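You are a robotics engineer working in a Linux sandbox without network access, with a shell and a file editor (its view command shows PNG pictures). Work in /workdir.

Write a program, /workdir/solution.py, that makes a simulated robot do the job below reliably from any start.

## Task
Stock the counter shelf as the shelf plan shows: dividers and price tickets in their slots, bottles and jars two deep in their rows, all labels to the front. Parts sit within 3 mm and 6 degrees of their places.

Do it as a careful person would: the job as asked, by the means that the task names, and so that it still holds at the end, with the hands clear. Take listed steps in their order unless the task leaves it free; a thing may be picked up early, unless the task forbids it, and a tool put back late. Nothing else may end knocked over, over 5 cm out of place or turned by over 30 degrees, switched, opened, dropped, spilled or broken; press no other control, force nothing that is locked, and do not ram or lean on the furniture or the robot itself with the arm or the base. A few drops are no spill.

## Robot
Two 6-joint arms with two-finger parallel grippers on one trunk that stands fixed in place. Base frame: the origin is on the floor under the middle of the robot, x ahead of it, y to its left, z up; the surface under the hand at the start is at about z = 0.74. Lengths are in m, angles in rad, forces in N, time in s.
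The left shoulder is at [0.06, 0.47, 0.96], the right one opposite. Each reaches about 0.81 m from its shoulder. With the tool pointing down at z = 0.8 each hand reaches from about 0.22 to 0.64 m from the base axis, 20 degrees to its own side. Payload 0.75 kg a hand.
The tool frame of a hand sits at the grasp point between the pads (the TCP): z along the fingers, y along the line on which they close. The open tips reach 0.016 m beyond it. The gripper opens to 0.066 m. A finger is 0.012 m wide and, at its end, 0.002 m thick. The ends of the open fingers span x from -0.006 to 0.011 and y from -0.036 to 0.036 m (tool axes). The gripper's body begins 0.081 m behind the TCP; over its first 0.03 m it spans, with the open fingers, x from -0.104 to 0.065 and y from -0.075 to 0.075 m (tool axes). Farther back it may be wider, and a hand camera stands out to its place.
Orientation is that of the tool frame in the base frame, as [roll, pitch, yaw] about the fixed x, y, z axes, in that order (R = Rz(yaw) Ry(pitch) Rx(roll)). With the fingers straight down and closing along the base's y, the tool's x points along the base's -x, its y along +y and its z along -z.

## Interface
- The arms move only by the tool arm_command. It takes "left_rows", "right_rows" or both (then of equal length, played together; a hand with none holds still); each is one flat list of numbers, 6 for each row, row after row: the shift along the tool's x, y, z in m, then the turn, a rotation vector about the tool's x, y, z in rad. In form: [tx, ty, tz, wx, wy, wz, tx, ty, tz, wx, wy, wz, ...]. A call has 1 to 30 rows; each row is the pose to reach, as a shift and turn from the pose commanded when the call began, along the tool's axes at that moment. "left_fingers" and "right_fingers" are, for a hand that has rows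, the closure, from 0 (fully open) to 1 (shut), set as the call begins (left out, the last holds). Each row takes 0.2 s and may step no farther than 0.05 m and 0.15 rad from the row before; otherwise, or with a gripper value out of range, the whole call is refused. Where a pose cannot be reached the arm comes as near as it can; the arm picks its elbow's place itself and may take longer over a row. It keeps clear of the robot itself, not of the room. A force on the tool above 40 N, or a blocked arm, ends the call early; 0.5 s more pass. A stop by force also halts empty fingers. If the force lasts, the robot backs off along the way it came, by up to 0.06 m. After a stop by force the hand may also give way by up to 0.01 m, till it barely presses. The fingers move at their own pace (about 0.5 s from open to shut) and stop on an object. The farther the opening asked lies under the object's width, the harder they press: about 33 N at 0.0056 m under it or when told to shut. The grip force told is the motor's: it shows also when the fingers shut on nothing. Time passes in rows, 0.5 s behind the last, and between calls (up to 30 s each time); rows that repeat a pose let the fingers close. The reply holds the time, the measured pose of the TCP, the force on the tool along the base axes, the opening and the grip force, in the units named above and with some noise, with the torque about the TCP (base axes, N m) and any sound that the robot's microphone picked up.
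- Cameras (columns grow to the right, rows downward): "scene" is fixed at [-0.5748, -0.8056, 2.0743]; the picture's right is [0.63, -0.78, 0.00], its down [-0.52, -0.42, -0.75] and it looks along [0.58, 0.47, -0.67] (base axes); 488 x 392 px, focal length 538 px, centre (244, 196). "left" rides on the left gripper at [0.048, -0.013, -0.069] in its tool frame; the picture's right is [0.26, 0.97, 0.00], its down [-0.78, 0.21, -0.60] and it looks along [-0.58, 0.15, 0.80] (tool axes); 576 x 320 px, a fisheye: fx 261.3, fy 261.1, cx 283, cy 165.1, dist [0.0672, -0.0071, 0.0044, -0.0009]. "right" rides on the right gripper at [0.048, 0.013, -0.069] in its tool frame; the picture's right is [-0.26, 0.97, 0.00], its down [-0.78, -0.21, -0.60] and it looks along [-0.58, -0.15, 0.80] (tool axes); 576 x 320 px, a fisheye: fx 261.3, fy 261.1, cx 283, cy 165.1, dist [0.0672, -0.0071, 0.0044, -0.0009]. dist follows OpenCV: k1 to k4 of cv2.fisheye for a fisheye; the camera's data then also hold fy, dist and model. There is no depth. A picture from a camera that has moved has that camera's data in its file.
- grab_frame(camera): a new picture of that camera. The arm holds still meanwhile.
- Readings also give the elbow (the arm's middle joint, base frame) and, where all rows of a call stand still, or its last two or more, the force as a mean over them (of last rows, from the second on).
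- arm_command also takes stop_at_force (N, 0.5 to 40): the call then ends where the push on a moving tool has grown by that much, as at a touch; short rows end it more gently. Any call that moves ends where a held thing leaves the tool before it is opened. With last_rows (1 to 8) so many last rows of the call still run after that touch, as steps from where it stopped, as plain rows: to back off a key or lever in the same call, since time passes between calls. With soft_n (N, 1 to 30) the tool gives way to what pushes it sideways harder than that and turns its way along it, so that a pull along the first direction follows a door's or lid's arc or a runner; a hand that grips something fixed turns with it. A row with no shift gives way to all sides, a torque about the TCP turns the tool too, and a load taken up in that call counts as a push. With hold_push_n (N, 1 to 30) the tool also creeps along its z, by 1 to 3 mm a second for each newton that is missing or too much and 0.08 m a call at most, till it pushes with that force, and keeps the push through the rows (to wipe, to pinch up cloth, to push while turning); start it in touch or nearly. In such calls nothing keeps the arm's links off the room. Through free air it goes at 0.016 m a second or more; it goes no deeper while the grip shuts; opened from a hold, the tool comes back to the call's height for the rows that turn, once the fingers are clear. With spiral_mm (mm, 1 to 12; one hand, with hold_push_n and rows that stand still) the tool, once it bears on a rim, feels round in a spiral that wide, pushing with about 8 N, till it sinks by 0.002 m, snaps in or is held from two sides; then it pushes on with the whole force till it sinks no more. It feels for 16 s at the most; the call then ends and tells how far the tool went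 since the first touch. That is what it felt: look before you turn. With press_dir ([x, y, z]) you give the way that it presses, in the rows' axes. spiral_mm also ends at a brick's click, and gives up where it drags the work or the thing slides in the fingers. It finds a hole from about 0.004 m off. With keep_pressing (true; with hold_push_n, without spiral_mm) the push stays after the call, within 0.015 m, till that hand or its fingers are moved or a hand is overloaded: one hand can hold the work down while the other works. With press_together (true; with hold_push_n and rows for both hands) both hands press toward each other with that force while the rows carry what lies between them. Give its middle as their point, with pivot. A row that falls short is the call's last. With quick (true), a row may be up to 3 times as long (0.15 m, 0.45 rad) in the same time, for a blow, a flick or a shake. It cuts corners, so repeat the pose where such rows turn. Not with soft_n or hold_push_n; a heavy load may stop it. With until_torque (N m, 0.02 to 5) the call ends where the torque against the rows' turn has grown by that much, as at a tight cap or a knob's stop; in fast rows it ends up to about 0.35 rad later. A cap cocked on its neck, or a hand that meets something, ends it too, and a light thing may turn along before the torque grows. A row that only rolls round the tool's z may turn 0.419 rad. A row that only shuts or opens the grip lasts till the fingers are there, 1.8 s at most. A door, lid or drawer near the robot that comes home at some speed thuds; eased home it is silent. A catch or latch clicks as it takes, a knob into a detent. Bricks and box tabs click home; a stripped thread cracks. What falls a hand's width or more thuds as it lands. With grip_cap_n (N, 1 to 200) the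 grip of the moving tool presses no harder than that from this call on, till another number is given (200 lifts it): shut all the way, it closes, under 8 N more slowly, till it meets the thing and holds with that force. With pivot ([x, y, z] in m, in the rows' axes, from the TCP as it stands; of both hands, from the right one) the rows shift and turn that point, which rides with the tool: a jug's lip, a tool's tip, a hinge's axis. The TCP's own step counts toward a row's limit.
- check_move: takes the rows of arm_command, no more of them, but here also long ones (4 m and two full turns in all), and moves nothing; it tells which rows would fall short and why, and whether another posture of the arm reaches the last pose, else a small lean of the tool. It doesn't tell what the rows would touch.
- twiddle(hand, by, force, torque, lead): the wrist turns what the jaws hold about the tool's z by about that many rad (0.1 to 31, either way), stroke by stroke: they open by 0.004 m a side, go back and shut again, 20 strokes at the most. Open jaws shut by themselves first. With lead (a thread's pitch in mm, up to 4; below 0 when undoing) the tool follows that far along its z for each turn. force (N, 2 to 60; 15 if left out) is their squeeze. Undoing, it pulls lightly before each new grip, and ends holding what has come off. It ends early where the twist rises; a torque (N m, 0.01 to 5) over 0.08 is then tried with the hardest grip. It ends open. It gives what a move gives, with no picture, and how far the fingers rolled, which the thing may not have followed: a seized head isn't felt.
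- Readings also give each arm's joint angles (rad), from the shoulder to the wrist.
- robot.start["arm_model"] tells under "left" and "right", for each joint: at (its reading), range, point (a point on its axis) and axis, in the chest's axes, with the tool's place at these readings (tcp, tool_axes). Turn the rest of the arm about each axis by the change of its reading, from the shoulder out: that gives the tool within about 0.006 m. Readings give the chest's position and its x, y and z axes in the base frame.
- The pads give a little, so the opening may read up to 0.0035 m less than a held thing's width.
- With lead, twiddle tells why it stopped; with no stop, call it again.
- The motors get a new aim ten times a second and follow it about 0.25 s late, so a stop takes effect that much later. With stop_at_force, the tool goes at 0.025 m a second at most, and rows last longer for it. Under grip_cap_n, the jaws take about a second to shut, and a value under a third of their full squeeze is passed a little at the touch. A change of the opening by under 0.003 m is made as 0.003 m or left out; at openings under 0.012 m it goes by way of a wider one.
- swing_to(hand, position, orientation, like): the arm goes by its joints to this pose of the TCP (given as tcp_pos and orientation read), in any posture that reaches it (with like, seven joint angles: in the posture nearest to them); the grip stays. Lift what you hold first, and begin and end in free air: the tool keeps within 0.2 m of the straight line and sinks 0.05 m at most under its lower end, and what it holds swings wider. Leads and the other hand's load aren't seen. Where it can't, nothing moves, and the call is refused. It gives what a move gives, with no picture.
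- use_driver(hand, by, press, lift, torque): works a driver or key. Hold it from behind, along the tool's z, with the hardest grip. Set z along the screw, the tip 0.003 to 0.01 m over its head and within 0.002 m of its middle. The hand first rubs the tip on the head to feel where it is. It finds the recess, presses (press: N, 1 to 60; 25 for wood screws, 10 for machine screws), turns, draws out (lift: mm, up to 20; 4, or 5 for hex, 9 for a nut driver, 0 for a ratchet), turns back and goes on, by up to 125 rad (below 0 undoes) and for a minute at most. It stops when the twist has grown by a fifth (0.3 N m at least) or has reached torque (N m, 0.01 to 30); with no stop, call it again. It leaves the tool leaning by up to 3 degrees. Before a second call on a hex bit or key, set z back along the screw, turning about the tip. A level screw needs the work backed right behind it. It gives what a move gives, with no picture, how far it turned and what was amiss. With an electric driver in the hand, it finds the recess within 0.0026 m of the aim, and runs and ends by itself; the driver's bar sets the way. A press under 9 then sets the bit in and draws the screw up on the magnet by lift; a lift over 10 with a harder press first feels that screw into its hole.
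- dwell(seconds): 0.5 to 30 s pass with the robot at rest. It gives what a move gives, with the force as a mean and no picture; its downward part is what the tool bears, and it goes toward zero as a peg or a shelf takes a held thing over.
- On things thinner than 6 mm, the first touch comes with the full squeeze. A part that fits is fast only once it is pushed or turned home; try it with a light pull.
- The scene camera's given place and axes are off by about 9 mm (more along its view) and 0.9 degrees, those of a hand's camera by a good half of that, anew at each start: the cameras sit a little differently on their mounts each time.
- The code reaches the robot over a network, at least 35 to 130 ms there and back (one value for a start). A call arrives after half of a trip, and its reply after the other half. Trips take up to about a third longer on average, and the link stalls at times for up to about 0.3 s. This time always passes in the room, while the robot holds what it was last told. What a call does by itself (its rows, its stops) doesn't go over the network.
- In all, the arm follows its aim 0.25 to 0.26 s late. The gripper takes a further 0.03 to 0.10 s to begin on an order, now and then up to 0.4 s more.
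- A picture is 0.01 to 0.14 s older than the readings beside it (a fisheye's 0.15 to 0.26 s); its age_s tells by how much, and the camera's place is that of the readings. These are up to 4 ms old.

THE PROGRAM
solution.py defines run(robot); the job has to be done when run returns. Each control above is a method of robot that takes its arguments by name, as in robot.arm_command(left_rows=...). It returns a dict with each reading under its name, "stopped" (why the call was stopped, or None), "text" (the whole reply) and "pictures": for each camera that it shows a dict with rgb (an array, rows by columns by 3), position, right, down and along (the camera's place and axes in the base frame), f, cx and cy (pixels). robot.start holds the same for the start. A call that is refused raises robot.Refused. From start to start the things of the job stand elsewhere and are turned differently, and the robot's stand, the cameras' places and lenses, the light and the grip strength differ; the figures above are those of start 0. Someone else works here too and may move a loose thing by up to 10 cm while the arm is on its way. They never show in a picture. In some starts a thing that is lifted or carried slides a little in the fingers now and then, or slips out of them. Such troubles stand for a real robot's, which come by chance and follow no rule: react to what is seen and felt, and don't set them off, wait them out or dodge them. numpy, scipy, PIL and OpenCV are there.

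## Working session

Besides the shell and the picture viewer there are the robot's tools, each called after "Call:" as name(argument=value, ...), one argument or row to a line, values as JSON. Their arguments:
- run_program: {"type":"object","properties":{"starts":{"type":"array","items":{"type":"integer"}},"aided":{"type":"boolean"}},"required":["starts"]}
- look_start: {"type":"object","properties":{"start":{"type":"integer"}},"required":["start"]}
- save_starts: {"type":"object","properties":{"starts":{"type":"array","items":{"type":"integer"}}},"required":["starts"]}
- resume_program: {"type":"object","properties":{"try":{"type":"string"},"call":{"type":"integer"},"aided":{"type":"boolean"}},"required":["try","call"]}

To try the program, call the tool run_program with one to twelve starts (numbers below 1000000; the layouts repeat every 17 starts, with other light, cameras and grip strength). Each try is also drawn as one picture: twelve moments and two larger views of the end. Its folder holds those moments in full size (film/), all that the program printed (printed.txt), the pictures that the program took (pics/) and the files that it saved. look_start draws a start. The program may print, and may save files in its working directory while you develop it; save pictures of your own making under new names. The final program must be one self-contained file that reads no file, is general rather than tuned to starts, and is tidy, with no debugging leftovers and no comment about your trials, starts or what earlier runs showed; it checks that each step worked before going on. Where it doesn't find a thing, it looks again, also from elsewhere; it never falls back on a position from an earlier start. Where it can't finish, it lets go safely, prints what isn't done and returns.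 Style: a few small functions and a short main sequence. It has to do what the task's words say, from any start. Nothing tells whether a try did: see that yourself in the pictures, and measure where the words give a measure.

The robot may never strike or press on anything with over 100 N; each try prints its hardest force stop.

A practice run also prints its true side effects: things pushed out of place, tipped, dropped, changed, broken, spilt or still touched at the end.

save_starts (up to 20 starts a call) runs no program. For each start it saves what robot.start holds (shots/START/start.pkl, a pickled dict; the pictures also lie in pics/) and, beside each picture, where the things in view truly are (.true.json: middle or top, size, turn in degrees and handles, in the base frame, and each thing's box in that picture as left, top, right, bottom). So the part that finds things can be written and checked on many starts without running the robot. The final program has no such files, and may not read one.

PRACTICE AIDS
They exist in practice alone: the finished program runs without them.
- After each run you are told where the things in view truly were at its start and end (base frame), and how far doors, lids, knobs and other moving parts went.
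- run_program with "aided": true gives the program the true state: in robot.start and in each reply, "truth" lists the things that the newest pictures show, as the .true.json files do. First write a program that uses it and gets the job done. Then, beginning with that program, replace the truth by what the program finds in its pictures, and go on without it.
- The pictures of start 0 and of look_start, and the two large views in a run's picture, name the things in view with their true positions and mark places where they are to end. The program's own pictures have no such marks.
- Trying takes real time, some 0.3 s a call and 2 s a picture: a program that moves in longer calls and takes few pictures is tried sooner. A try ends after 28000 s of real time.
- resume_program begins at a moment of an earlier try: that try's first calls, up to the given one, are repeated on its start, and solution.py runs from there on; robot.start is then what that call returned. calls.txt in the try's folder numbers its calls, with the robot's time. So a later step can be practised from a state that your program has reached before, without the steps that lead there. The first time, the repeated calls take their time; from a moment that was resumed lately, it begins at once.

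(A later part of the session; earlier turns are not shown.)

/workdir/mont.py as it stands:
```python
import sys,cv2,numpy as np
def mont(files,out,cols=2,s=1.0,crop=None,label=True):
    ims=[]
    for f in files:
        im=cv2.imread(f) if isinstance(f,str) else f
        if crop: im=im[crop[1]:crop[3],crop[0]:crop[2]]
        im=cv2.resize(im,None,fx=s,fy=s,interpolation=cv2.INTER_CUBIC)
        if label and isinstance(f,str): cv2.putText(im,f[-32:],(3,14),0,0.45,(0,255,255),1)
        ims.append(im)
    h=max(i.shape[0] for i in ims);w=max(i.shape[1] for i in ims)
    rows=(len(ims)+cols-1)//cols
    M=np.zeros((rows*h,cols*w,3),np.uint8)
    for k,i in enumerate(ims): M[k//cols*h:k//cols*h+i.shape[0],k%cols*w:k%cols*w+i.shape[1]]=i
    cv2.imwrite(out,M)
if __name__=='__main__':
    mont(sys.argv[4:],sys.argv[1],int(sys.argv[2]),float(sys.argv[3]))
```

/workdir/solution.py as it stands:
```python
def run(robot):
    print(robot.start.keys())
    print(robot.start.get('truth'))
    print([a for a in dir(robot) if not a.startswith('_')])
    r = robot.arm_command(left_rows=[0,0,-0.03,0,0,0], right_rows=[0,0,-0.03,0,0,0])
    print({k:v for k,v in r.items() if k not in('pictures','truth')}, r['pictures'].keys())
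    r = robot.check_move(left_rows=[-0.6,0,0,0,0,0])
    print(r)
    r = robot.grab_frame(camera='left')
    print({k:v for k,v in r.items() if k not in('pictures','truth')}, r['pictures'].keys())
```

View /workdir/runs/003_start0/film.png

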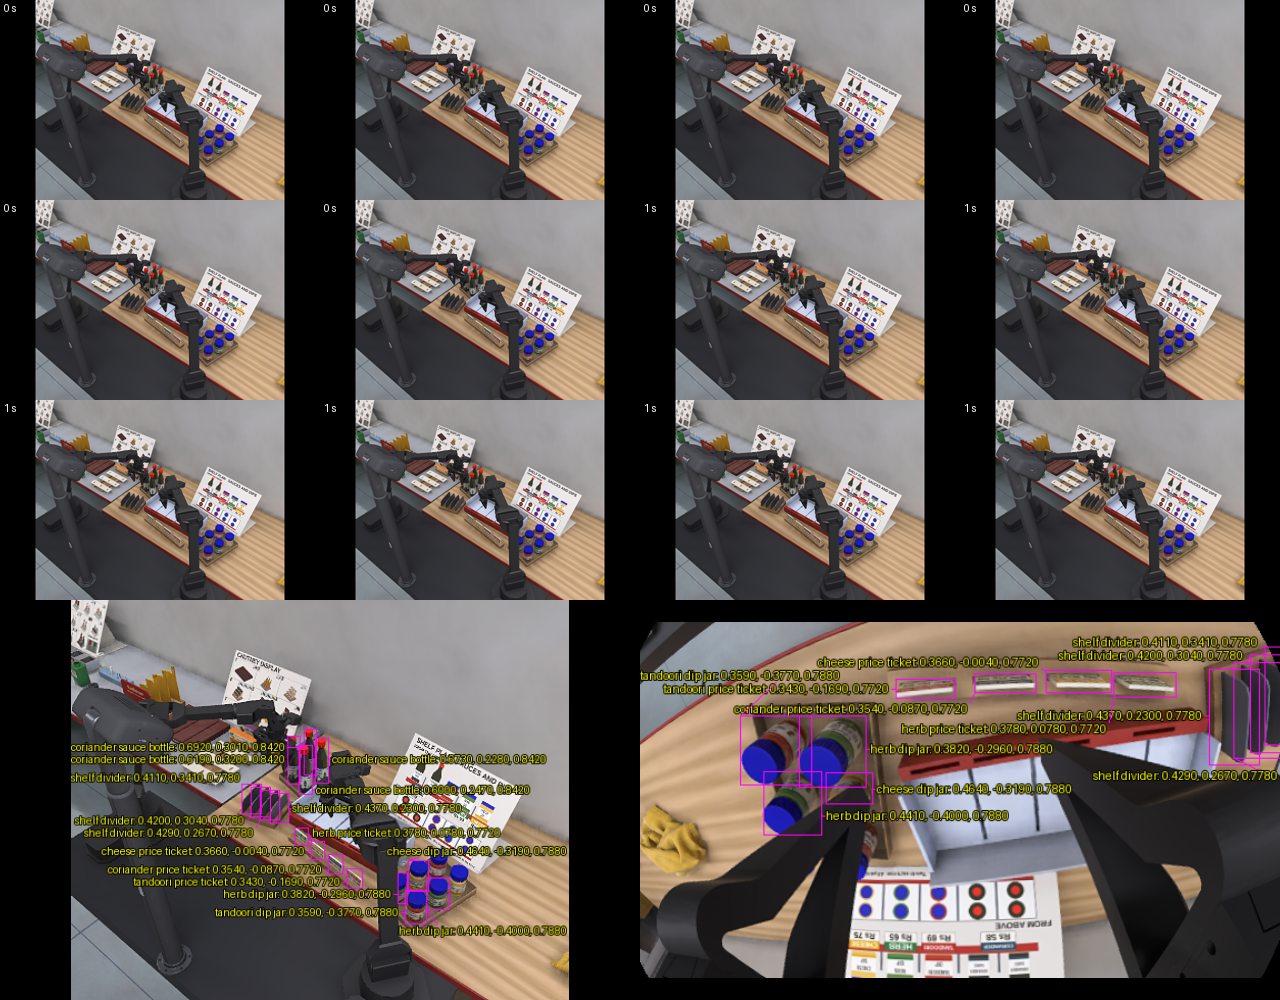

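```bash
cd /workdir; cat > kin.py <<'E'
import numpy as np, pickle
from scipy.spatial.transform import Rotation as Ro
np.set_printoptions(precision=4,suppress=True,linewidth=160)
if __name__=='__main__':
    for s in (0,5):
      d=pickle.load(open(f'shots/{s}/start.pkl','rb'))
      for h in('left','right'):
        m=d['arm_model'][h]
        idx=[0,1,3,4,5,6]
        P=[np.array(m['point'][i]) for i in idx];A=[np.array(m['axis'][i]) for i in idx];q=[m['at'][i] for i in idx]
        tcp=np.array(m['tcp']);R=np.array(m['tool_axes']).T
        # to zero config
        for k in range(6):
            r=Ro.from_rotvec(-q[k]*A[k]/np.linalg.norm(A[k])).as_matrix()
            for j in range(k+1,6):
                P[j]=P[k]+r@(P[j]-P[k]);A[j]=r@A[j]
            tcp=P[k]+r@(tcp-P[k]);R=r@R
        print(h);print(np.c_[np.array(P),np.array(A)]);print(tcp);print(R)
        for c in [h]:
            p=d['pictures'][c];Rt=Ro.from_euler('xyz',d[h+'_orientation']).as_matrix()
            print('cam in tool',Rt.T@(p['position']-d[h+'_tcp_pos']),Rt.T@p['right'],Rt.T@p['along'])
E
python3 kin.py; python3 - <<'E'
import pickle,numpy as np
from scipy.spatial.transform import Rotation as Ro
np.set_printoptions(precision=4,suppress=True,linewidth=160)
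for s in range(17):
    d=pickle.load(open(f'/workdir/shots/{s}/start.pkl','rb'))
    o=[]
    for h in('left','right'):
        p=d['pictures'][h];Rt=Ro.from_euler('xyz',d[h+'_orientation']).as_matrix()
        o+=[Rt.T@(p['position']-d[h+'_tcp_pos']),Rt.T@p['along'],p['f'],p['cx'],p['cy']]
    print(s,*o)
E
```

```text
left
[[ 0.06    0.47   -0.048   0.      0.     -1.    ]
 [ 0.06    0.47    0.     -0.      1.      0.    ]
 [ 0.1195  0.4699  0.3    -0.      1.     -0.    ]
 [ 0.1195  0.4701  0.5     0.0001 -0.     -1.    ]
 [ 0.1195  0.47    0.6     0.0001  1.     -0.    ]
 [ 0.1195  0.47    0.7047  0.0001 -0.     -1.    ]]
[0.1194 0.47   0.7997]
[[ 1.      0.0009 -0.0009]
 [-0.0008  1.      0.    ]
 [ 0.0009 -0.      1.    ]]
cam in tool [ 0.0467 -0.0139 -0.0692] [0.2576 0.9662 0.    ] [-0.5775  0.1539  0.8018]
right
[[ 0.06   -0.47   -0.048   0.      0.      1.    ]
 [ 0.06   -0.47   -0.     -0.      1.      0.    ]
 [ 0.1195 -0.47    0.3    -0.      1.      0.    ]
 [ 0.1195 -0.47    0.5    -0.0001  0.0001  1.    ]
 [ 0.1194 -0.47    0.6    -0.0001  1.     -0.    ]
 [ 0.1194 -0.47    0.7048 -0.0001  0.      1.    ]]
[ 0.1194 -0.47    0.7998]
[[ 1.     -0.0009 -0.0009]
 [ 0.0009  1.      0.    ]
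 [ 0.0009 -0.      1.    ]]
cam in tool [ 0.0479  0.0131 -0.0698] [-0.2551  0.9668 -0.0015] [-0.5775 -0.1512  0.8023]
left
[[ 0.06    0.47   -0.048   0.      0.     -1.    ]
 [ 0.06    0.47    0.      0.      1.      0.    ]
 [ 0.1195  0.47    0.3     0.      1.      0.    ]
 [ 0.1195  0.47    0.5     0.      0.     -1.    ]
 [ 0.1195  0.47    0.6001 -0.      1.      0.0001]
 [ 0.1195  0.47    0.7048  0.0001  0.0001 -1.    ]]
[0.1194 0.47   0.7998]
[[ 1.      0.0007 -0.0009]
 [-0.0008  1.     -0.0001]
 [ 0.0009  0.0001  1.    ]]
cam in tool [ 0.0467 -0.0146 -0.0697] [ 0.2536  0.9674 -0.0011] [-0.5773  0.1523  0.8022]
right
[[ 0.06   -0.47   -0.0481  0.      0.      1.    ]
 [ 0.06   -0.47    0.     -0.      1.      0.    ]
 [ 0.1195 -0.47    0.3    -0.      1.      0.    ]
 [ 0.1195 -0.47    0.5     0.     -0.      1.    ]
 [ 0.1195 -0.47    0.6001  0.      1.      0.    ]
 [ 0.1196 -0.47    0.7048 -0.     -0.      1.    ]]
[ 0.1195 -0.47    0.7998]
[[ 1.     -0.0008 -0.0008]
 [ 0.0008  1.     -0.    ]
 [ 0.0008  0.      1.    ]]
cam in tool [ 0.048   0.0137 -0.0701] [-0.2577  0.9663  0.0011] [-0.5767 -0.1547  0.8022]
0 [ 0.0467 -0.0139 -0.0692] [-0.5775  0.1539  0.8018] 261.3 283.0 165.1 [ 0.0479  0.0131 -0.0698] [-0.5775 -0.1512  0.8023] 261.3 283.0 165.1
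1 [ 0.0491 -0.0122 -0.0694] [-0.5764  0.1536  0.8025] 261.3 283.0 165.1 [ 0.0476  0.0123 -0.0696] [-0.5774 -0.1513  0.8023] 261.3 283.0 165.1
2 [ 0.0467 -0.0142 -0.0696] [-0.5763  0.1513  0.8032] 261.3 283.0 165.1 [ 0.0477  0.0132 -0.0702] [-0.5772 -0.1542  0.802 ] 261.3 283.0 165.1
3 [ 0.0464 -0.013  -0.0695] [-0.5775  0.1515  0.8021] 261.3 283.0 165.1 [ 0.048   0.0131 -0.0698] [-0.5771 -0.1536  0.8021] 261.3 283.0 165.1
4 [ 0.0495 -0.0123 -0.0694] [-0.5756  0.1533  0.8033] 261.3 283.0 165.1 [ 0.0472  0.0124 -0.07  ] [-0.5758 -0.151   0.8034] 261.3 283.0 165.1
5 [ 0.0467 -0.0146 -0.0697] [-0.5773  0.1523  0.8022] 261.3 283.0 165.1 [ 0.048   0.0137 -0.0701] [-0.5767 -0.1547  0.8022] 261.3 283.0 165.1
6 [ 0.0498 -0.0126 -0.0691] [-0.5774  0.1516  0.8024] 261.3 283.0 165.1 [ 0.0475  0.0122 -0.0699] [-0.5766 -0.1526  0.8027] 261.3 283.0 165.1
7 [ 0.0461 -0.0111 -0.0698] [-0.576   0.1521  0.8031] 261.3 283.0 165.1 [ 0.0484  0.0122 -0.0704] [-0.5761 -0.1528  0.803 ] 261.3 283.0 165.1
8 [ 0.0457 -0.0132 -0.0694] [-0.5772  0.1554  0.8016] 261.3 283.0 165.1 [ 0.0485  0.0131 -0.07  ] [-0.5768 -0.1518  0.8026] 261.3 283.0 165.1
9 [ 0.0497 -0.0122 -0.0692] [-0.5756  0.1518  0.8034] 261.3 283.0 165.1 [ 0.0472  0.0123 -0.0697] [-0.5768 -0.1518  0.8027] 261.3 283.0 165.1
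10 [ 0.0466 -0.0111 -0.0694] [-0.5774  0.1526  0.8019] 261.3 283.0 165.1 [ 0.0485  0.012  -0.07  ] [-0.5759 -0.1516  0.8033] 261.3 283.0 165.1
11 [ 0.0493 -0.0116 -0.0694] [-0.5771  0.1518  0.8024] 261.3 283.0 165.1 [ 0.0476  0.0121 -0.0699] [-0.5776 -0.1541  0.8016] 261.3 283.0 165.1
12 [ 0.0475 -0.0103 -0.0691] [-0.5762  0.1527  0.8028] 261.3 283.0 165.1 [ 0.0479  0.012  -0.0703] [-0.5769 -0.1528  0.8024] 261.3 283.0 165.1
13 [ 0.0462 -0.0123 -0.0695] [-0.5763  0.1531  0.8027] 261.3 283.0 165.1 [ 0.0484  0.0126 -0.07  ] [-0.5759 -0.1517  0.8033] 261.3 283.0 165.1
14 [ 0.046  -0.0115 -0.0692] [-0.5767  0.1525  0.8026] 261.3 283.0 165.1 [ 0.0486  0.0127 -0.0703] [-0.5758 -0.1533  0.8031] 261.3 283.0 165.1
15 [ 0.0476 -0.0109 -0.0692] [-0.5766  0.1509  0.8029] 261.3 283.0 165.1 [ 0.0481  0.0119 -0.0701] [-0.5759 -0.1539  0.8029] 261.3 283.0 165.1
16 [ 0.0465 -0.0142 -0.0693] [-0.5779  0.152   0.8018] 261.3 283.0 165.1 [ 0.0482  0.0131 -0.0699] [-0.5787 -0.1534  0.801 ] 261.3 283.0 165.1
```

```bash
cd /workdir; cat > mlib.py <<'E'
import numpy as np, pickle, cv2
from scipy.spatial.transform import Rotation as Ro
np.set_printoptions(precision=4,suppress=True,linewidth=160)
def rot(v): return Ro.from_rotvec(v).as_matrix()
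def rotvec(R): return Ro.from_matrix(R).as_rotvec()
def pose(R,p):
    T=np.eye(4);T[:3,:3]=R;T[:3,3]=p;return T
def inv(T): return pose(T[:3,:3].T,-T[:3,:3].T@T[:3,3])
def Rz(a): return rot([0,0,a])
def Ry(a): return rot([0,a,0])
def Rx(a): return rot([a,0,0])
DOWN=np.diag([-1.,1,-1])
def aim(az,tilt,roll=0):
    "tool leaning by tilt from straight down toward azimuth az (deg)"
    return Rz(np.radians(az))@Ry(-np.radians(tilt))@DOWN@Rz(np.radians(roll))
SIDE={'left':1,'right':-1}
LIM=np.array([[-3.054,3.054],[-1.815,1.2217],[0.035,3.1067],[-3.054,3.054],[-1.8326,2.199],[-3.054,3.054]])
L1=np.hypot(.0595,.3);A1=np.arctan2(.0595,.3)
def frames(hand,q):
    s=SIDE[hand];T=pose(np.eye(3),[.06,.47*s,.96]);out=[]
    for k,(p,a) in enumerate([((0,0,0),(0,0,-s)),((0,0,0),(0,1,0)),((.0595,0,.3),(0,1,0)),((0,0,.2),(0,0,-s)),((0,0,.1),(0,1,0)),((0,0,.1048),(0,0,-s))]):
        T=T@pose(rot(np.array(a)*q[k]),p);out.append(T)
    out.append(T@pose(np.eye(3),[0,0,.095]))
    return out
def fk(hand,q): return frames(hand,q)[-1]
def ik(hand,T,flip=False):
    s=SIDE[hand];w=T[:3,3]-.1998*T[:3,2]-[.06,.47*s,.96]
    az=np.arctan2(w[1],w[0]);r=np.hypot(w[0],w[1]);d=np.hypot(r,w[2])
    if d>L1+.3: return None,L1+.3-d
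    e=np.arccos((d*d-L1*L1-.09)/(2*L1*.3))
    b=np.arctan2(r,w[2])-np.arctan2(.3*np.sin(e),L1+.3*np.cos(e))
    q2=b-A1;q3=e+A1
    M=(Rz(az)@Ry(q2+q3)).T@T[:3,:3]
    q5=np.arccos(np.clip(M[2,2],-1,1));q4=np.arctan2(M[1,2],M[0,2]);q6=np.arctan2(M[2,1],-M[2,0])
    if flip: q5=-q5;q4=q4-np.pi*np.sign(q4);q6=q6-np.pi*np.sign(q6)
    return np.array([-s*az,q2,q3,-s*q4,q5,-s*q6]),L1+.3-d
class Arm:
    def __init__(s,robot,hand,log):
        s.robot=robot;s.hand=hand;s.log=log;s.read(robot.start);s.cmd=s.T.copy()
    def read(s,r):
        h=s.hand;s.r=r
        s.T=pose(Ro.from_euler('xyz',r[h+'_orientation']).as_matrix(),r[h+'_tcp_pos'])
        s.q=np.array(r[h+'_joint angles'])[[0,1,3,4,5,6]];s.force=np.array(r[h+'_force']);s.open=r[h+'_opening']
    def go(s,T,step=.03,turn=.12,hold=1,fingers=None,**kw):
        D=inv(s.cmd)@T;v=rotvec(D[:3,:3]);n=max(1,int(np.ceil(max(np.linalg.norm(D[:3,3])/step,np.linalg.norm(v)/turn))))
        P=[s.cmd@pose(rot(v*k/n),D[:3,3]*k/n) for k in range(1,n+1)]+[T]*hold
        while P:
            rows=[]
            for p in P[:30]:
                D=inv(s.cmd)@p;rows+=list(D[:3,3])+list(rotvec(D[:3,:3]))
            a={s.hand+'_rows':[float(x) for x in rows]}
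            if fingers is not None: a[s.hand+'_fingers']=float(fingers)
            r=s.robot.arm_command(**a,**kw);s.read(r);s.cmd=P[:30][-1];P=P[30:]
            s.log.append(dict(kind='move',hand=s.hand,cmd=s.cmd,T=s.T,q=s.q,force=s.force,open=s.open,text=r['text'],stopped=r['stopped']))
            if r['stopped']: print('STOP',r['stopped']);s.cmd=s.T.copy();break
        return r
    def shot(s,tag=''):
        r=s.robot.grab_frame(camera=s.hand);p=r['pictures'][s.hand]
        s.log.append(dict(kind='pic',hand=s.hand,tag=tag,pic=p,T=s.T,q=s.q,cmd=s.cmd,open=s.open,truth=r.get('truth')))
        return p
    def err(s):
        return (s.T[:3,3]-s.cmd[:3,3])*1000,np.degrees(rotvec(s.T[:3,:3]@s.cmd[:3,:3].T))
E
python3 - <<'E'
import sys;sys.path.insert(0,'/workdir')
from mlib import *
d=pickle.load(open('/workdir/shots/0/start.pkl','rb'))
for h in SIDE:
    q=np.array(d[h+'_joint angles'])[[0,1,3,4,5,6]];T=fk(h,q);print(T[:3,3],d[h+'_tcp_pos'],q,ik(h,T))
    q=np.array([.3,.4,1.,.5,.7,-.9]);print(ik(h,fk(h,q)))
for h,T in [('left',pose(aim(-30,10),[.40,.08,.95])),('left',pose(aim(-30,40),[.45,.05,.88])),('left',pose(aim(-40,50),[.52,-.02,.93])),('right',pose(aim(10,50),[.60,-.15,.93])),('right',pose(aim(0,30),[.27,-.1,.83])),('right',pose(aim(0,30),[.30,-.33,.90]))]:
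    print(ik(h,T))
E
cat > ex1.py <<'E'
def run(robot):
    log=[];L=Arm(robot,'left',log);R=Arm(robot,'right',log)
    def v(A,az,tilt,p,roll=0,f=None):
        A.go(pose(aim(az,tilt,roll),p),fingers=f);print(A.hand,p,*A.err(),A.q,A.force);A.shot()
    try:
        v(R,0,0,[.28,-.36,1.0])
        v(L,0,0,[.33,.15,1.0])
        v(L,-20,0,[.40,.08,.95])
        v(L,-20,0,[.42,.08,.87])
        v(L,-20,20,[.45,.05,.84])
        v(L,-40,30,[.50,.0,.84])
        v(L,-40,30,[.50,.0,.84],f=1)
        v(L,0,20,[.30,.10,.85],f=0)
        v(L,0,0,[.33,.30,.88])
        v(L,-40,0,[.33,.33,.86])
        v(L,0,30,[.50,.28,.90])
        v(L,0,20,[.30,.33,1.0])
        v(R,0,0,[.35,-.15,1.0])
        v(R,0,20,[.48,-.13,.87])
        v(R,0,35,[.58,-.15,.90])
        v(R,0,45,[.62,-.15,.95])
        v(R,0,30,[.61,-.15,.86])
        v(R,0,10,[.40,-.15,.90])
        v(R,0,25,[.28,-.12,.81])
        v(R,0,25,[.28,-.12,.90])
        v(R,0,20,[.29,-.35,.90])
        v(R,0,20,[.29,-.35,.84])
        v(R,0,20,[.29,-.35,.92])
        v(R,0,0,[.44,-.36,.92])
        robot.grab_frame(camera='scene')
    finally:
        pickle.dump(log,open('log.pkl','wb'))
E
cat mlib.py ex1.py > solution.py
```

```text
[0.4004 0.1964 0.9953] [0.4004, 0.196, 0.9949] [0.677 0.284 1.408 0.    1.461 0.677] (array([0.677, 0.284, 1.408, 0.   , 1.461, 0.677]), np.float64(0.10790546146714919))
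(array([ 0.3,  0.4,  1. ,  0.5,  0.7, -0.9]), np.float64(0.04831756085493588))
[ 0.3298 -0.128   0.9939] [0.3297, -0.1279, 0.9943] [0.902 0.283 1.414 0.002 1.459 0.901] (array([0.902, 0.283, 1.414, 0.002, 1.459, 0.901]), np.float64(0.10894297255112456))
(array([ 0.3,  0.4,  1. ,  0.5,  0.7, -0.9]), np.float64(0.04831756085493588))
(array([ 0.877 ,  0.4724,  1.2771, -0.0638,  1.2288,  0.3699]), np.float64(0.086399572865974))
(array([ 0.9062,  0.5091,  1.6239, -0.6283,  0.4205,  0.8846]), np.float64(0.14798192786316494))
(array([ 0.8518,  0.6865,  1.2097, -0.3093,  0.3956,  0.386 ]), np.float64(0.07619079235845105))
(array([ 0.6459,  0.5746,  1.4116, -0.8386,  0.4867,  1.0936]), np.float64(0.10853511954906486))
(array([ 1.2816,  0.4007,  1.9456, -0.7459,  0.784 ,  1.8192]), np.float64(0.21741879961481086))
(array([ 0.785 , -0.3048,  2.5658, -0.6738,  0.6022,  1.2953]), np.float64(0.3777991790810151))
```

Call:
run_program(
  starts=[0],
)

```text
start 0: the program ran to its end; ended at 48 s after 49 calls; force stops 1, the hardest at 47 N; side effects: promo ticket stand tipped; picture: runs/004_start0/film.png
truly, at the start (base frame, m): shelf divider middle [0.411, 0.341, 0.778], turned 13.0 degrees; shelf divider middle [0.42, 0.304, 0.778], turned 13.0 degrees; shelf divider middle [0.429, 0.267, 0.778], turned 13.0 degrees; shelf divider middle [0.437, 0.23, 0.778], turned 13.0 degrees; herb price ticket middle [0.378, 0.078, 0.772], turned -98.0 degrees; cheese price ticket middle [0.366, -0.004, 0.772], turned -98.0 degrees; coriander price ticket middle [0.354, -0.087, 0.772], turned -98.0 degrees; tandoori price ticket middle [0.343, -0.169, 0.772], turned -98.0 degrees; coriander sauce bottle middle [0.619, 0.32, 0.842], turned -69.0 degrees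; coriander sauce bottle middle [0.6, 0.247, 0.842], turned -114.0 degrees; coriander sauce bottle middle [0.692, 0.301, 0.842], turned -154.0 degrees; coriander sauce bottle middle [0.673, 0.228, 0.842], turned -84.0 degrees; herb dip jar middle [0.382, -0.296, 0.788], turned -136.0 degrees; tandoori dip jar middle [0.359, -0.377, 0.788], turned -91.0 degrees; cheese dip jar middle [0.464, -0.319, 0.788], turned -66.0 degrees; herb dip jar middle [0.441, -0.4, 0.788], turned -101.0 degrees
truly, at the end (base frame, m): shelf divider middle [0.411, 0.341, 0.778], turned 13.0 degrees; shelf divider middle [0.42, 0.304, 0.778], turned 13.0 degrees; shelf divider middle [0.429, 0.267, 0.778], turned 13.0 degrees; shelf divider middle [0.437, 0.23, 0.778], turned 13.0 degrees; herb price ticket middle [0.302, 0.089, 0.742], turned -98.0 degrees; cheese price ticket middle [0.292, 0.006, 0.742], turned -98.0 degrees; coriander price ticket middle [0.293, -0.078, 0.752], turned -98.0 degrees; tandoori price ticket middle [0.263, -0.156, 0.742], turned -99.0 degrees; coriander sauce bottle middle [0.619, 0.32, 0.842], turned -69.0 degrees; coriander sauce bottle middle [0.6, 0.247, 0.842], turned -114.0 degrees; coriander sauce bottle middle [0.692, 0.301, 0.842], turned -154.0 degrees; coriander sauce bottle middle [0.673, 0.228, 0.842], turned -84.0 degrees; herb dip jar middle [0.382, -0.296, 0.788], turned -136.0 degrees; tandoori dip jar middle [0.359, -0.377, 0.788], turned -91.0 degrees; cheese dip jar middle [0.464, -0.319, 0.788], turned -66.0 degrees; herb dip jar middle [0.441, -0.4, 0.788], turned -101.0 degrees
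7  0.2485] [ 0.843  0.829  1.096 -0.124  0.703  0.22 ] [-5.8  4.   1.3]
left [0.5, 0.0, 0.84] [-0.9  0.9  1.7] [ 0.085  -0.176   0.1912] [ 0.843  0.831  1.093 -0.119  0.703  0.216] [-4.4  4.5  1. ]
left [0.3, 0.1, 0.85] [ 1.9  2.2 -7.2] [ 1.0538 -0.1716  0.0078] [ 1.134  0.4    1.826 -0.447  0.829  1.421] [ 2.4 -2.7 -2.2]
left [0.33, 0.3, 0.88] [ 0.2  0.  -4.3] [-0.0232  0.2292 -0.0912] [0.56  0.068 2.145 0.003 0.93  0.555] [ 2.9 -3.  -1.2]
left [0.33, 0.33, 0.86] [ 0.5 -2.  -1.1] [-0.0545  0.3447  0.0887] [ 0.482  0.068  2.218  0.003  0.862 -0.22 ] [ 3.9 -2.6 -0.4]
left [0.5, 0.28, 0.9] [0.2 0.2 4.4] [-0.427   0.0898  0.2465] [ 0.506  0.258  1.866 -0.438  0.595  0.824] [-2.5  1.7  1.1]
left [0.3, 0.33, 1.0] [ 4.2 -1.6 -2.9] [ 0.0214 -0.2827 -0.1978] [ 0.681 -0.412  2.232 -0.253  1.054  0.771] [ 3.  -2.3 -0.2]
right [0.35, -0.15, 1.0] [-3.4  0.9  0.7] [ 0.3778 -0.2291  0.0347] [0.841 0.246 1.443 0.002 1.445 0.84 ] [-4.1 -4.8 -1.6]
right [0.48, -0.13, 0.87] [-4.2  0.4  1.6] [0.1933 0.5769 0.1607] [ 0.771  0.572  1.41  -0.29   0.93   0.916] [-5.5 -4.1  0. ]
right [0.58, -0.15, 0.9] [-4.5 -0.3  0.8] [0.3117 0.622  0.0091] [ 0.67   0.653  1.246 -0.497  0.813  0.939] [-5.9 -4.6  0.4]
right [0.62, -0.15, 0.95] [-1.1 -0.6  2.6] [ 0.1473  0.4235 -0.1754] [ 0.651  0.67   1.114 -0.634  0.801  0.974] [-6.1 -4.2 -0.9]
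right [0.61, -0.15, 0.86] [-1.2  2.1  2.1] [ 0.4263 -0.0229  0.2696] [ 0.62   0.838  1.007 -0.374  0.888  0.794] [-7.3 -5.4 -0.2]
STOP stopped in row 3 (right hand): the force on the tool passed its limit at 47 N (the readings are from after the stop); the commanded pose is now the measured one
right [0.4, -0.15, 0.9] [0. 0. 0.] [0. 0. 0.] [ 0.616  0.794  1.096 -0.367  0.867  0.845] [-6.1 -3.5 -0.3]
right [0.28, -0.12, 0.81] [ 5.1  1.8 -6.5] [-0.805  -0.6147  0.1104] [ 1.197  0.435  1.977 -0.688  0.693  1.721] [ 2.4  5.6 -1.9]
right [0.28, -0.12, 0.9] [  0.9  -4.7 -10.3] [-1.6881 -0.3353 -0.0725] [ 1.203  0.234  1.93  -0.543  0.913  1.52 ] [ 0.5 -0.5 -3. ]
right [0.29, -0.35, 0.9] [4.2 1.6 2.4] [-0.0843 -0.6839  0.1741] [ 0.639 -0.328  2.517 -0.339  0.688  0.869] [ 4.2  3.2 -0.3]
right [0.29, -0.35, 0.84] [6.1 2.  7. ] [ 0.6739 -1.658   0.2226] [ 0.635 -0.154  2.615 -0.538  0.421  1.096] [-0.1  1.1  1.8]
right [0.29, -0.35, 0.92] [-1.7 -3.1 -5.3] [-0.3542 -0.2262  0.1332] [ 0.635 -0.382  2.51  -0.309  0.756  0.829] [ 0.6  0.6 -3.7]
right [0.44, -0.36, 0.92] [-1.6  1.9  1.1] [ 0.3212 -0.9165  0.0938] [0.286 0.197 1.791 0.002 1.136 0.283] [-4.8 -1.3 -0.2]
```

```bash
cd /workdir; ls runs/*; 
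```

```text
runs/002_start1:
pics

runs/003_start0:
calls.txt
film
film.png
pics
printed.txt
solution.py

runs/004_start0:
calls.txt
film
film.png
log.pkl
pics
printed.txt
solution.py
```

```bash
cd /workdir; P=runs/004_start0/pics; ls $P/*.png | xargs -n1 basename | tr '\n' ' '; python3 mont.py tmp/a.png 3 1.1 $(ls $P/0*_left.png | tail -n +2); python3 mont.py tmp/b.png 3 1.1 $(ls $P/0*_right.png | tail -n +3)
```

```text
000_left.png 000_right.png 000_scene.png 002_right.png 004_left.png 007_left.png 009_left.png 011_left.png 013_left.png 016_left.png 018_left.png 021_left.png 023_left.png 025_left.png 028_left.png 030_right.png 032_right.png 035_right.png 037_right.png 039_right.png 041_right.png 044_right.png 046_right.png 048_right.png 051_right.png 053_right.png 055_right.png 056_scene.png 
```

View /workdir/tmp/a.png

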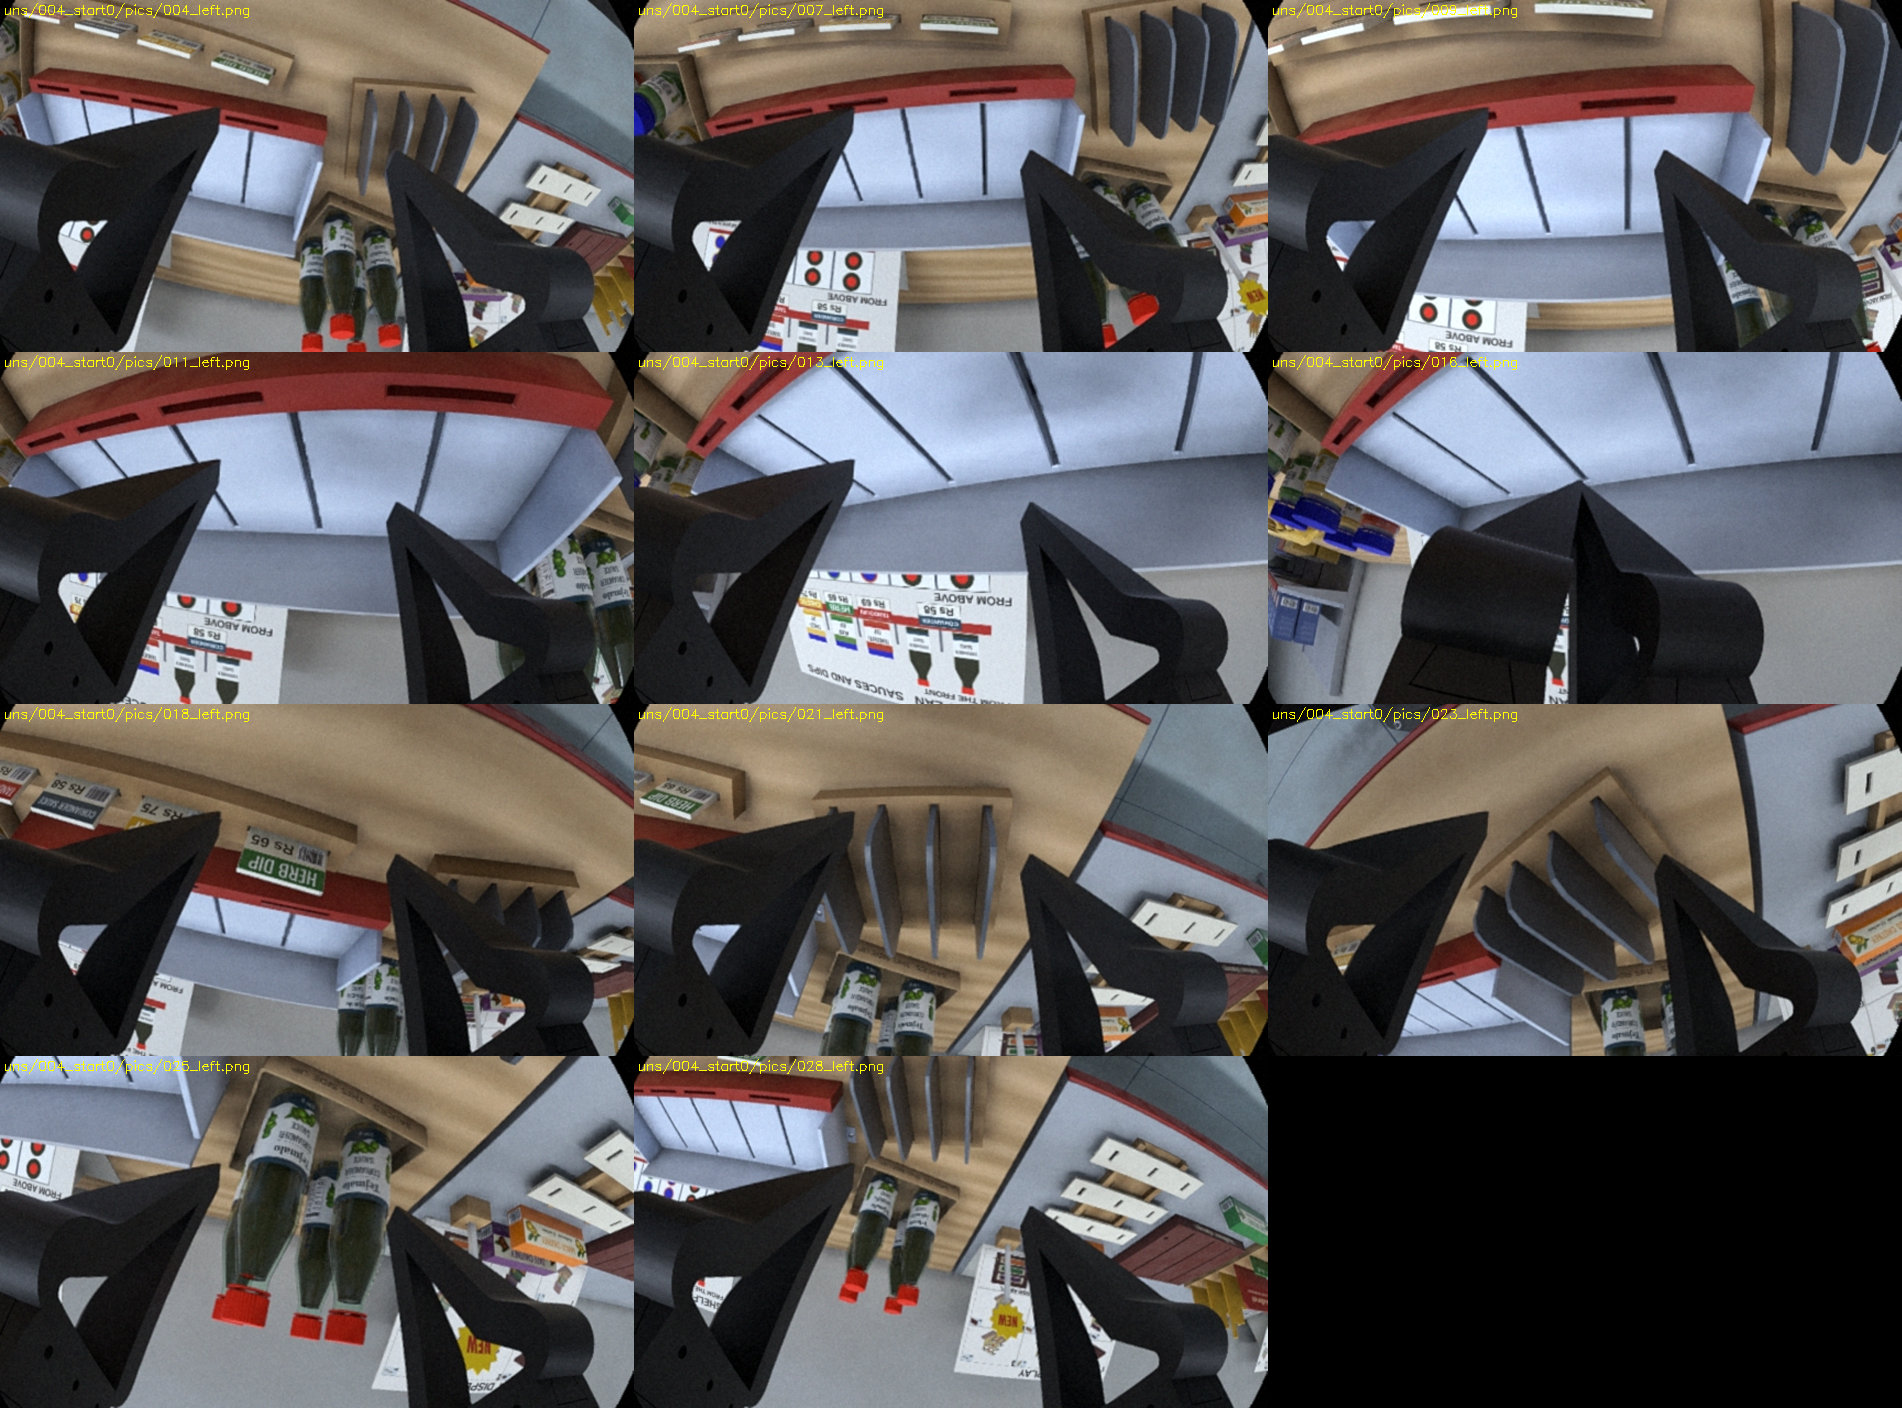

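View /workdir/tmp/b.png

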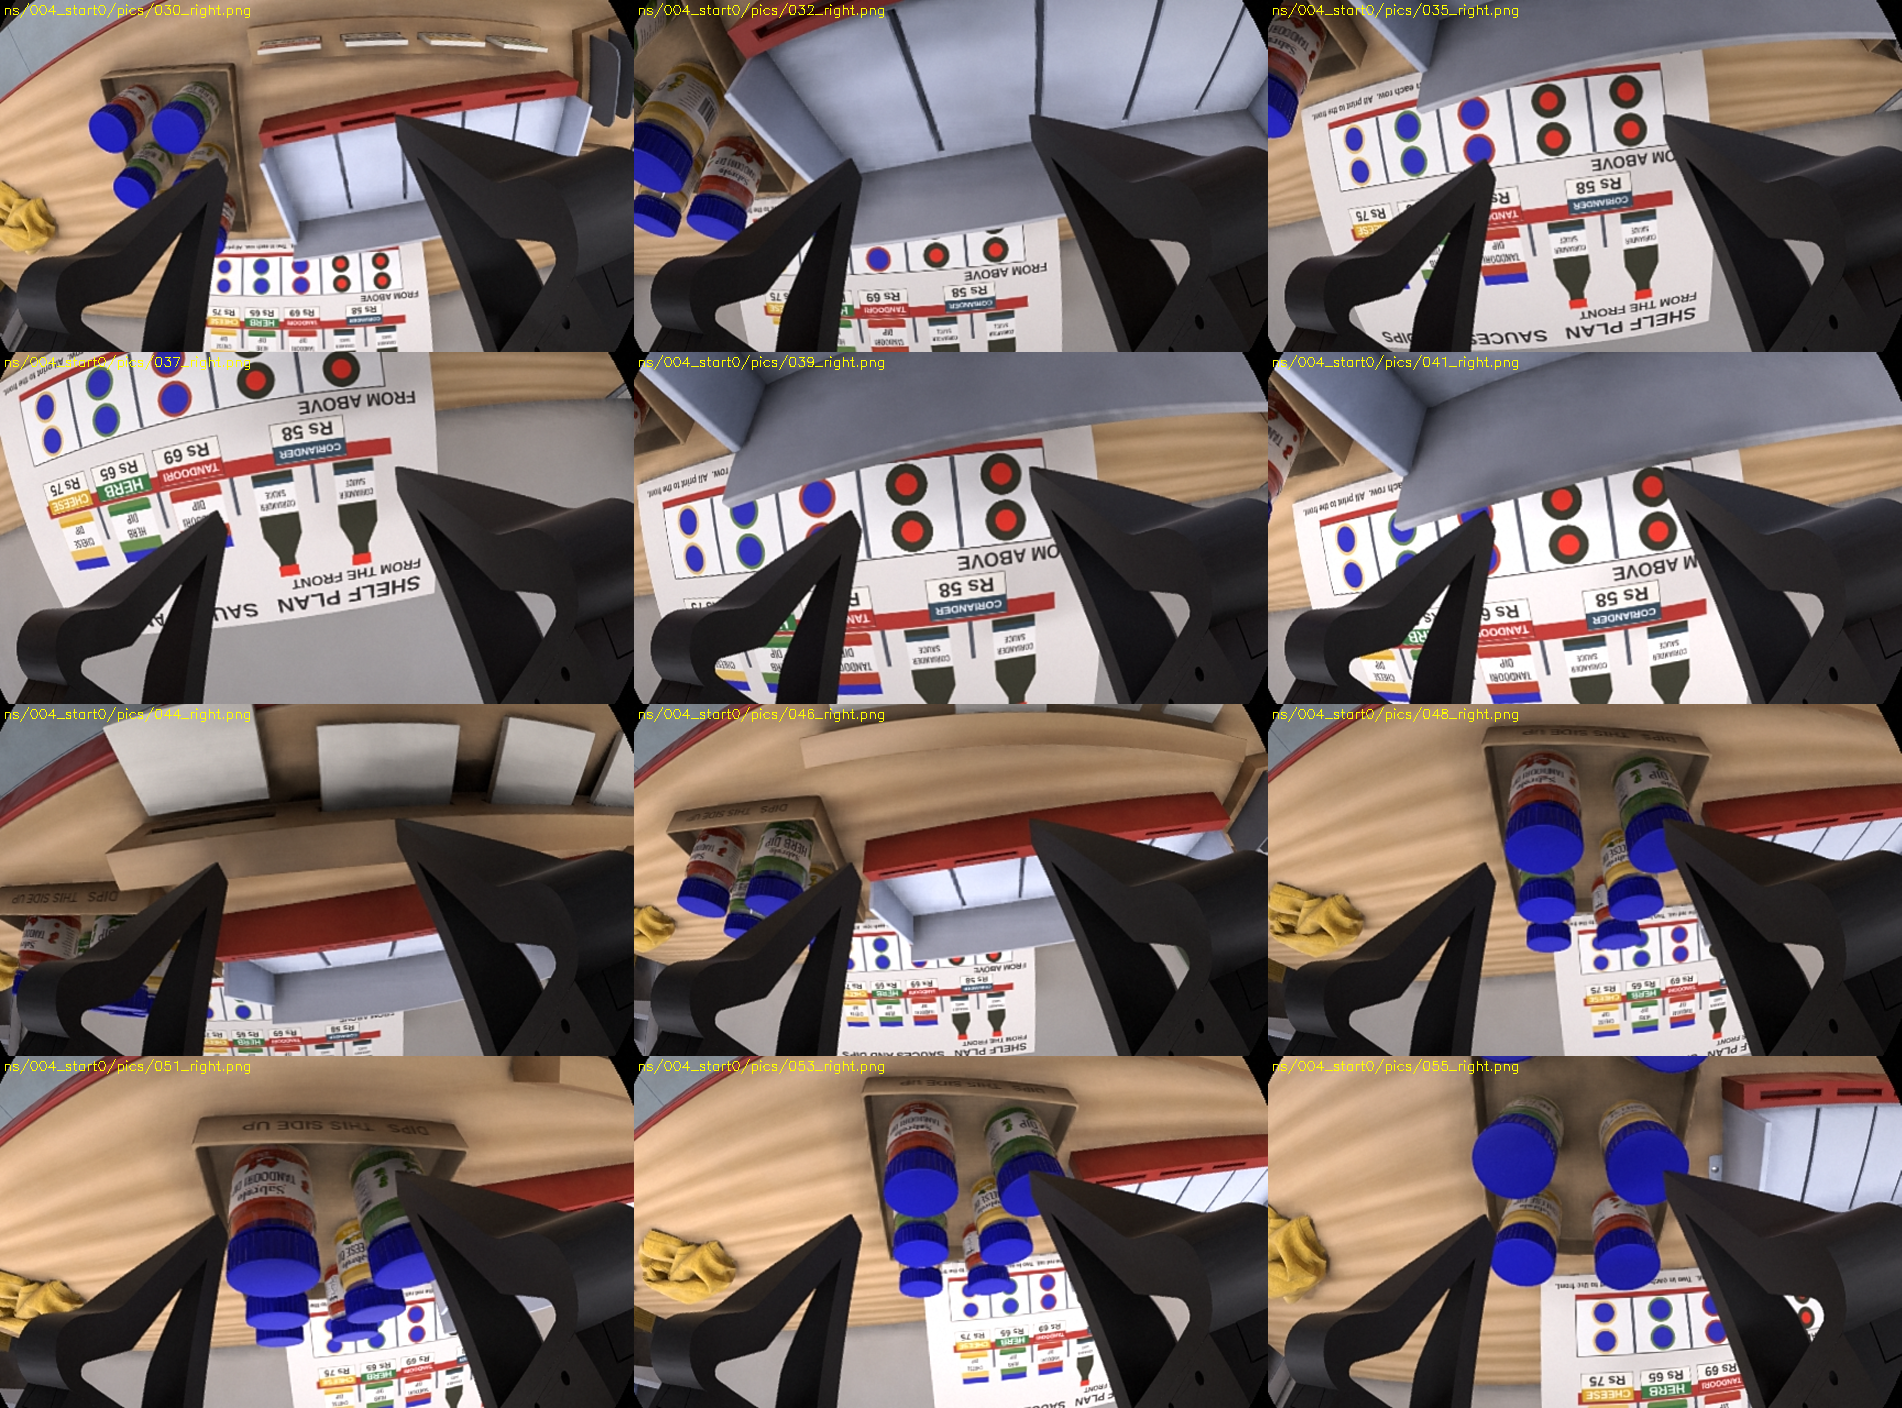

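```bash
cd /workdir; cat > cam.py <<'E'
import numpy as np,cv2,pickle
from mlib import *
def project(pic,P,Tc=None):
    Tc=campose(pic) if Tc is None else Tc
    X=(np.asarray(P,float)-Tc[:3,3])@Tc[:3,:3]
    if 'dist' not in pic: return np.stack([pic['f']*X[...,0]/X[...,2]+pic['cx'],pic['f']*X[...,1]/X[...,2]+pic['cy']],-1)
    r=np.hypot(X[...,0],X[...,1])+1e-12;t=np.arctan2(r,X[...,2]);k=pic['dist'];t2=t*t
    d=t*(1+t2*(k[0]+t2*(k[1]+t2*(k[2]+t2*k[3]))))/r
    return np.stack([pic['f']*X[...,0]*d+pic['cx'],pic['fy']*X[...,1]*d+pic['cy']],-1)
def rays(pic,uv):
    uv=np.asarray(uv,float)
    x=(uv[...,0]-pic['cx'])/pic['f'];y=(uv[...,1]-pic['cy'])/pic.get('fy',pic['f'])
    if 'dist' not in pic:
        v=np.stack([x,y,np.ones_like(x)],-1);return v/np.linalg.norm(v,axis=-1,keepdims=True)
    d=np.hypot(x,y)+1e-12;t=d.copy();k=pic['dist']
    for _ in range(8):
        t2=t*t;t=d/(1+t2*(k[0]+t2*(k[1]+t2*(k[2]+t2*k[3]))))
    return np.stack([x/d*np.sin(t),y/d*np.sin(t),np.cos(t)],-1)
def campose(pic):
    R=np.c_[pic['right'],pic['down'],pic['along']];u,_,v=np.linalg.svd(R)
    return pose(u@v,pic['position'])
def sample(img,uv,interp=cv2.INTER_LINEAR):
    uv=np.asarray(uv,np.float32);sh=uv.shape[:-1];uv=uv.reshape(-1,uv.shape[-2],2)
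    o=cv2.remap(img,uv[...,0],uv[...,1],interp);return o.reshape(sh+img.shape[2:])
def pics(run): return [e for e in pickle.load(open(run+'/log.pkl','rb')) if e['kind']=='pic']
def save(n,rgb): cv2.imwrite(n,np.ascontiguousarray(rgb[...,::-1]))
def pinhole(pic,uv,f,w,h,roll=180):
    z=rays(pic,np.array(uv,float));x=np.cross([0,1,0],z);x/=np.linalg.norm(x);R=np.c_[x,np.cross(z,x),z]@Rz(np.radians(roll))
    g=np.stack(np.meshgrid((np.arange(w)-w/2)/f,(np.arange(h)-h/2)/f),-1);g=np.concatenate([g,np.ones((h,w,1))],-1)@R.T
    return sample(pic['rgb'],project(pic,g,np.eye(4)),cv2.INTER_CUBIC)
E
python3 - <<'E'
import sys;sys.path.insert(0,'/workdir')
from cam import *
from mont import mont
P=pics('/workdir/runs/004_start0')
for i,e in enumerate(P): print(i,e['hand'],e['T'][:3,3])
a=pinhole(P[14]['pic'],(220,160),600,1000,800)
b=pinhole(P[23]['pic'],(400,250),1400,1000,800)
c=pinhole(P[15]['pic'],(220,140),500,1000,800)
d=pickle.load(open('/workdir/shots/2/start.pkl','rb'))['pictures']['right']
d=pinhole(d,(310,235),1200,1000,800)
mont([x[...,::-1] for x in (a,b,c,d)],'/workdir/tmp/a.png',2,0.9)
E
```

```text
0 right [ 0.2817 -0.355   0.9976]
1 left [0.3332 0.1522 0.9918]
2 left [0.3946 0.0786 0.9541]
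3 left [0.4188 0.077  0.8783]
4 left [0.4516 0.0489 0.8466]
5 left [0.4984 0.0017 0.8415]
6 left [0.4991 0.0009 0.8417]
7 left [0.3019 0.1022 0.8428]
8 left [0.3302 0.3    0.8757]
9 left [0.3305 0.328  0.8589]
10 left [0.5002 0.2802 0.9044]
11 left [0.3042 0.3284 0.9971]
12 right [ 0.3466 -0.1491  1.0007]
13 right [ 0.4758 -0.1296  0.8716]
14 right [ 0.5755 -0.1503  0.9008]
15 right [ 0.6189 -0.1506  0.9526]
16 right [ 0.6088 -0.1479  0.8621]
17 right [ 0.5962 -0.1569  0.858 ]
18 right [ 0.2851 -0.1182  0.8035]
19 right [ 0.2809 -0.1247  0.8897]
20 right [ 0.2942 -0.3484  0.9024]
21 right [ 0.2961 -0.348   0.847 ]
22 right [ 0.2883 -0.3531  0.9147]
23 right [ 0.4384 -0.3581  0.9211]
```

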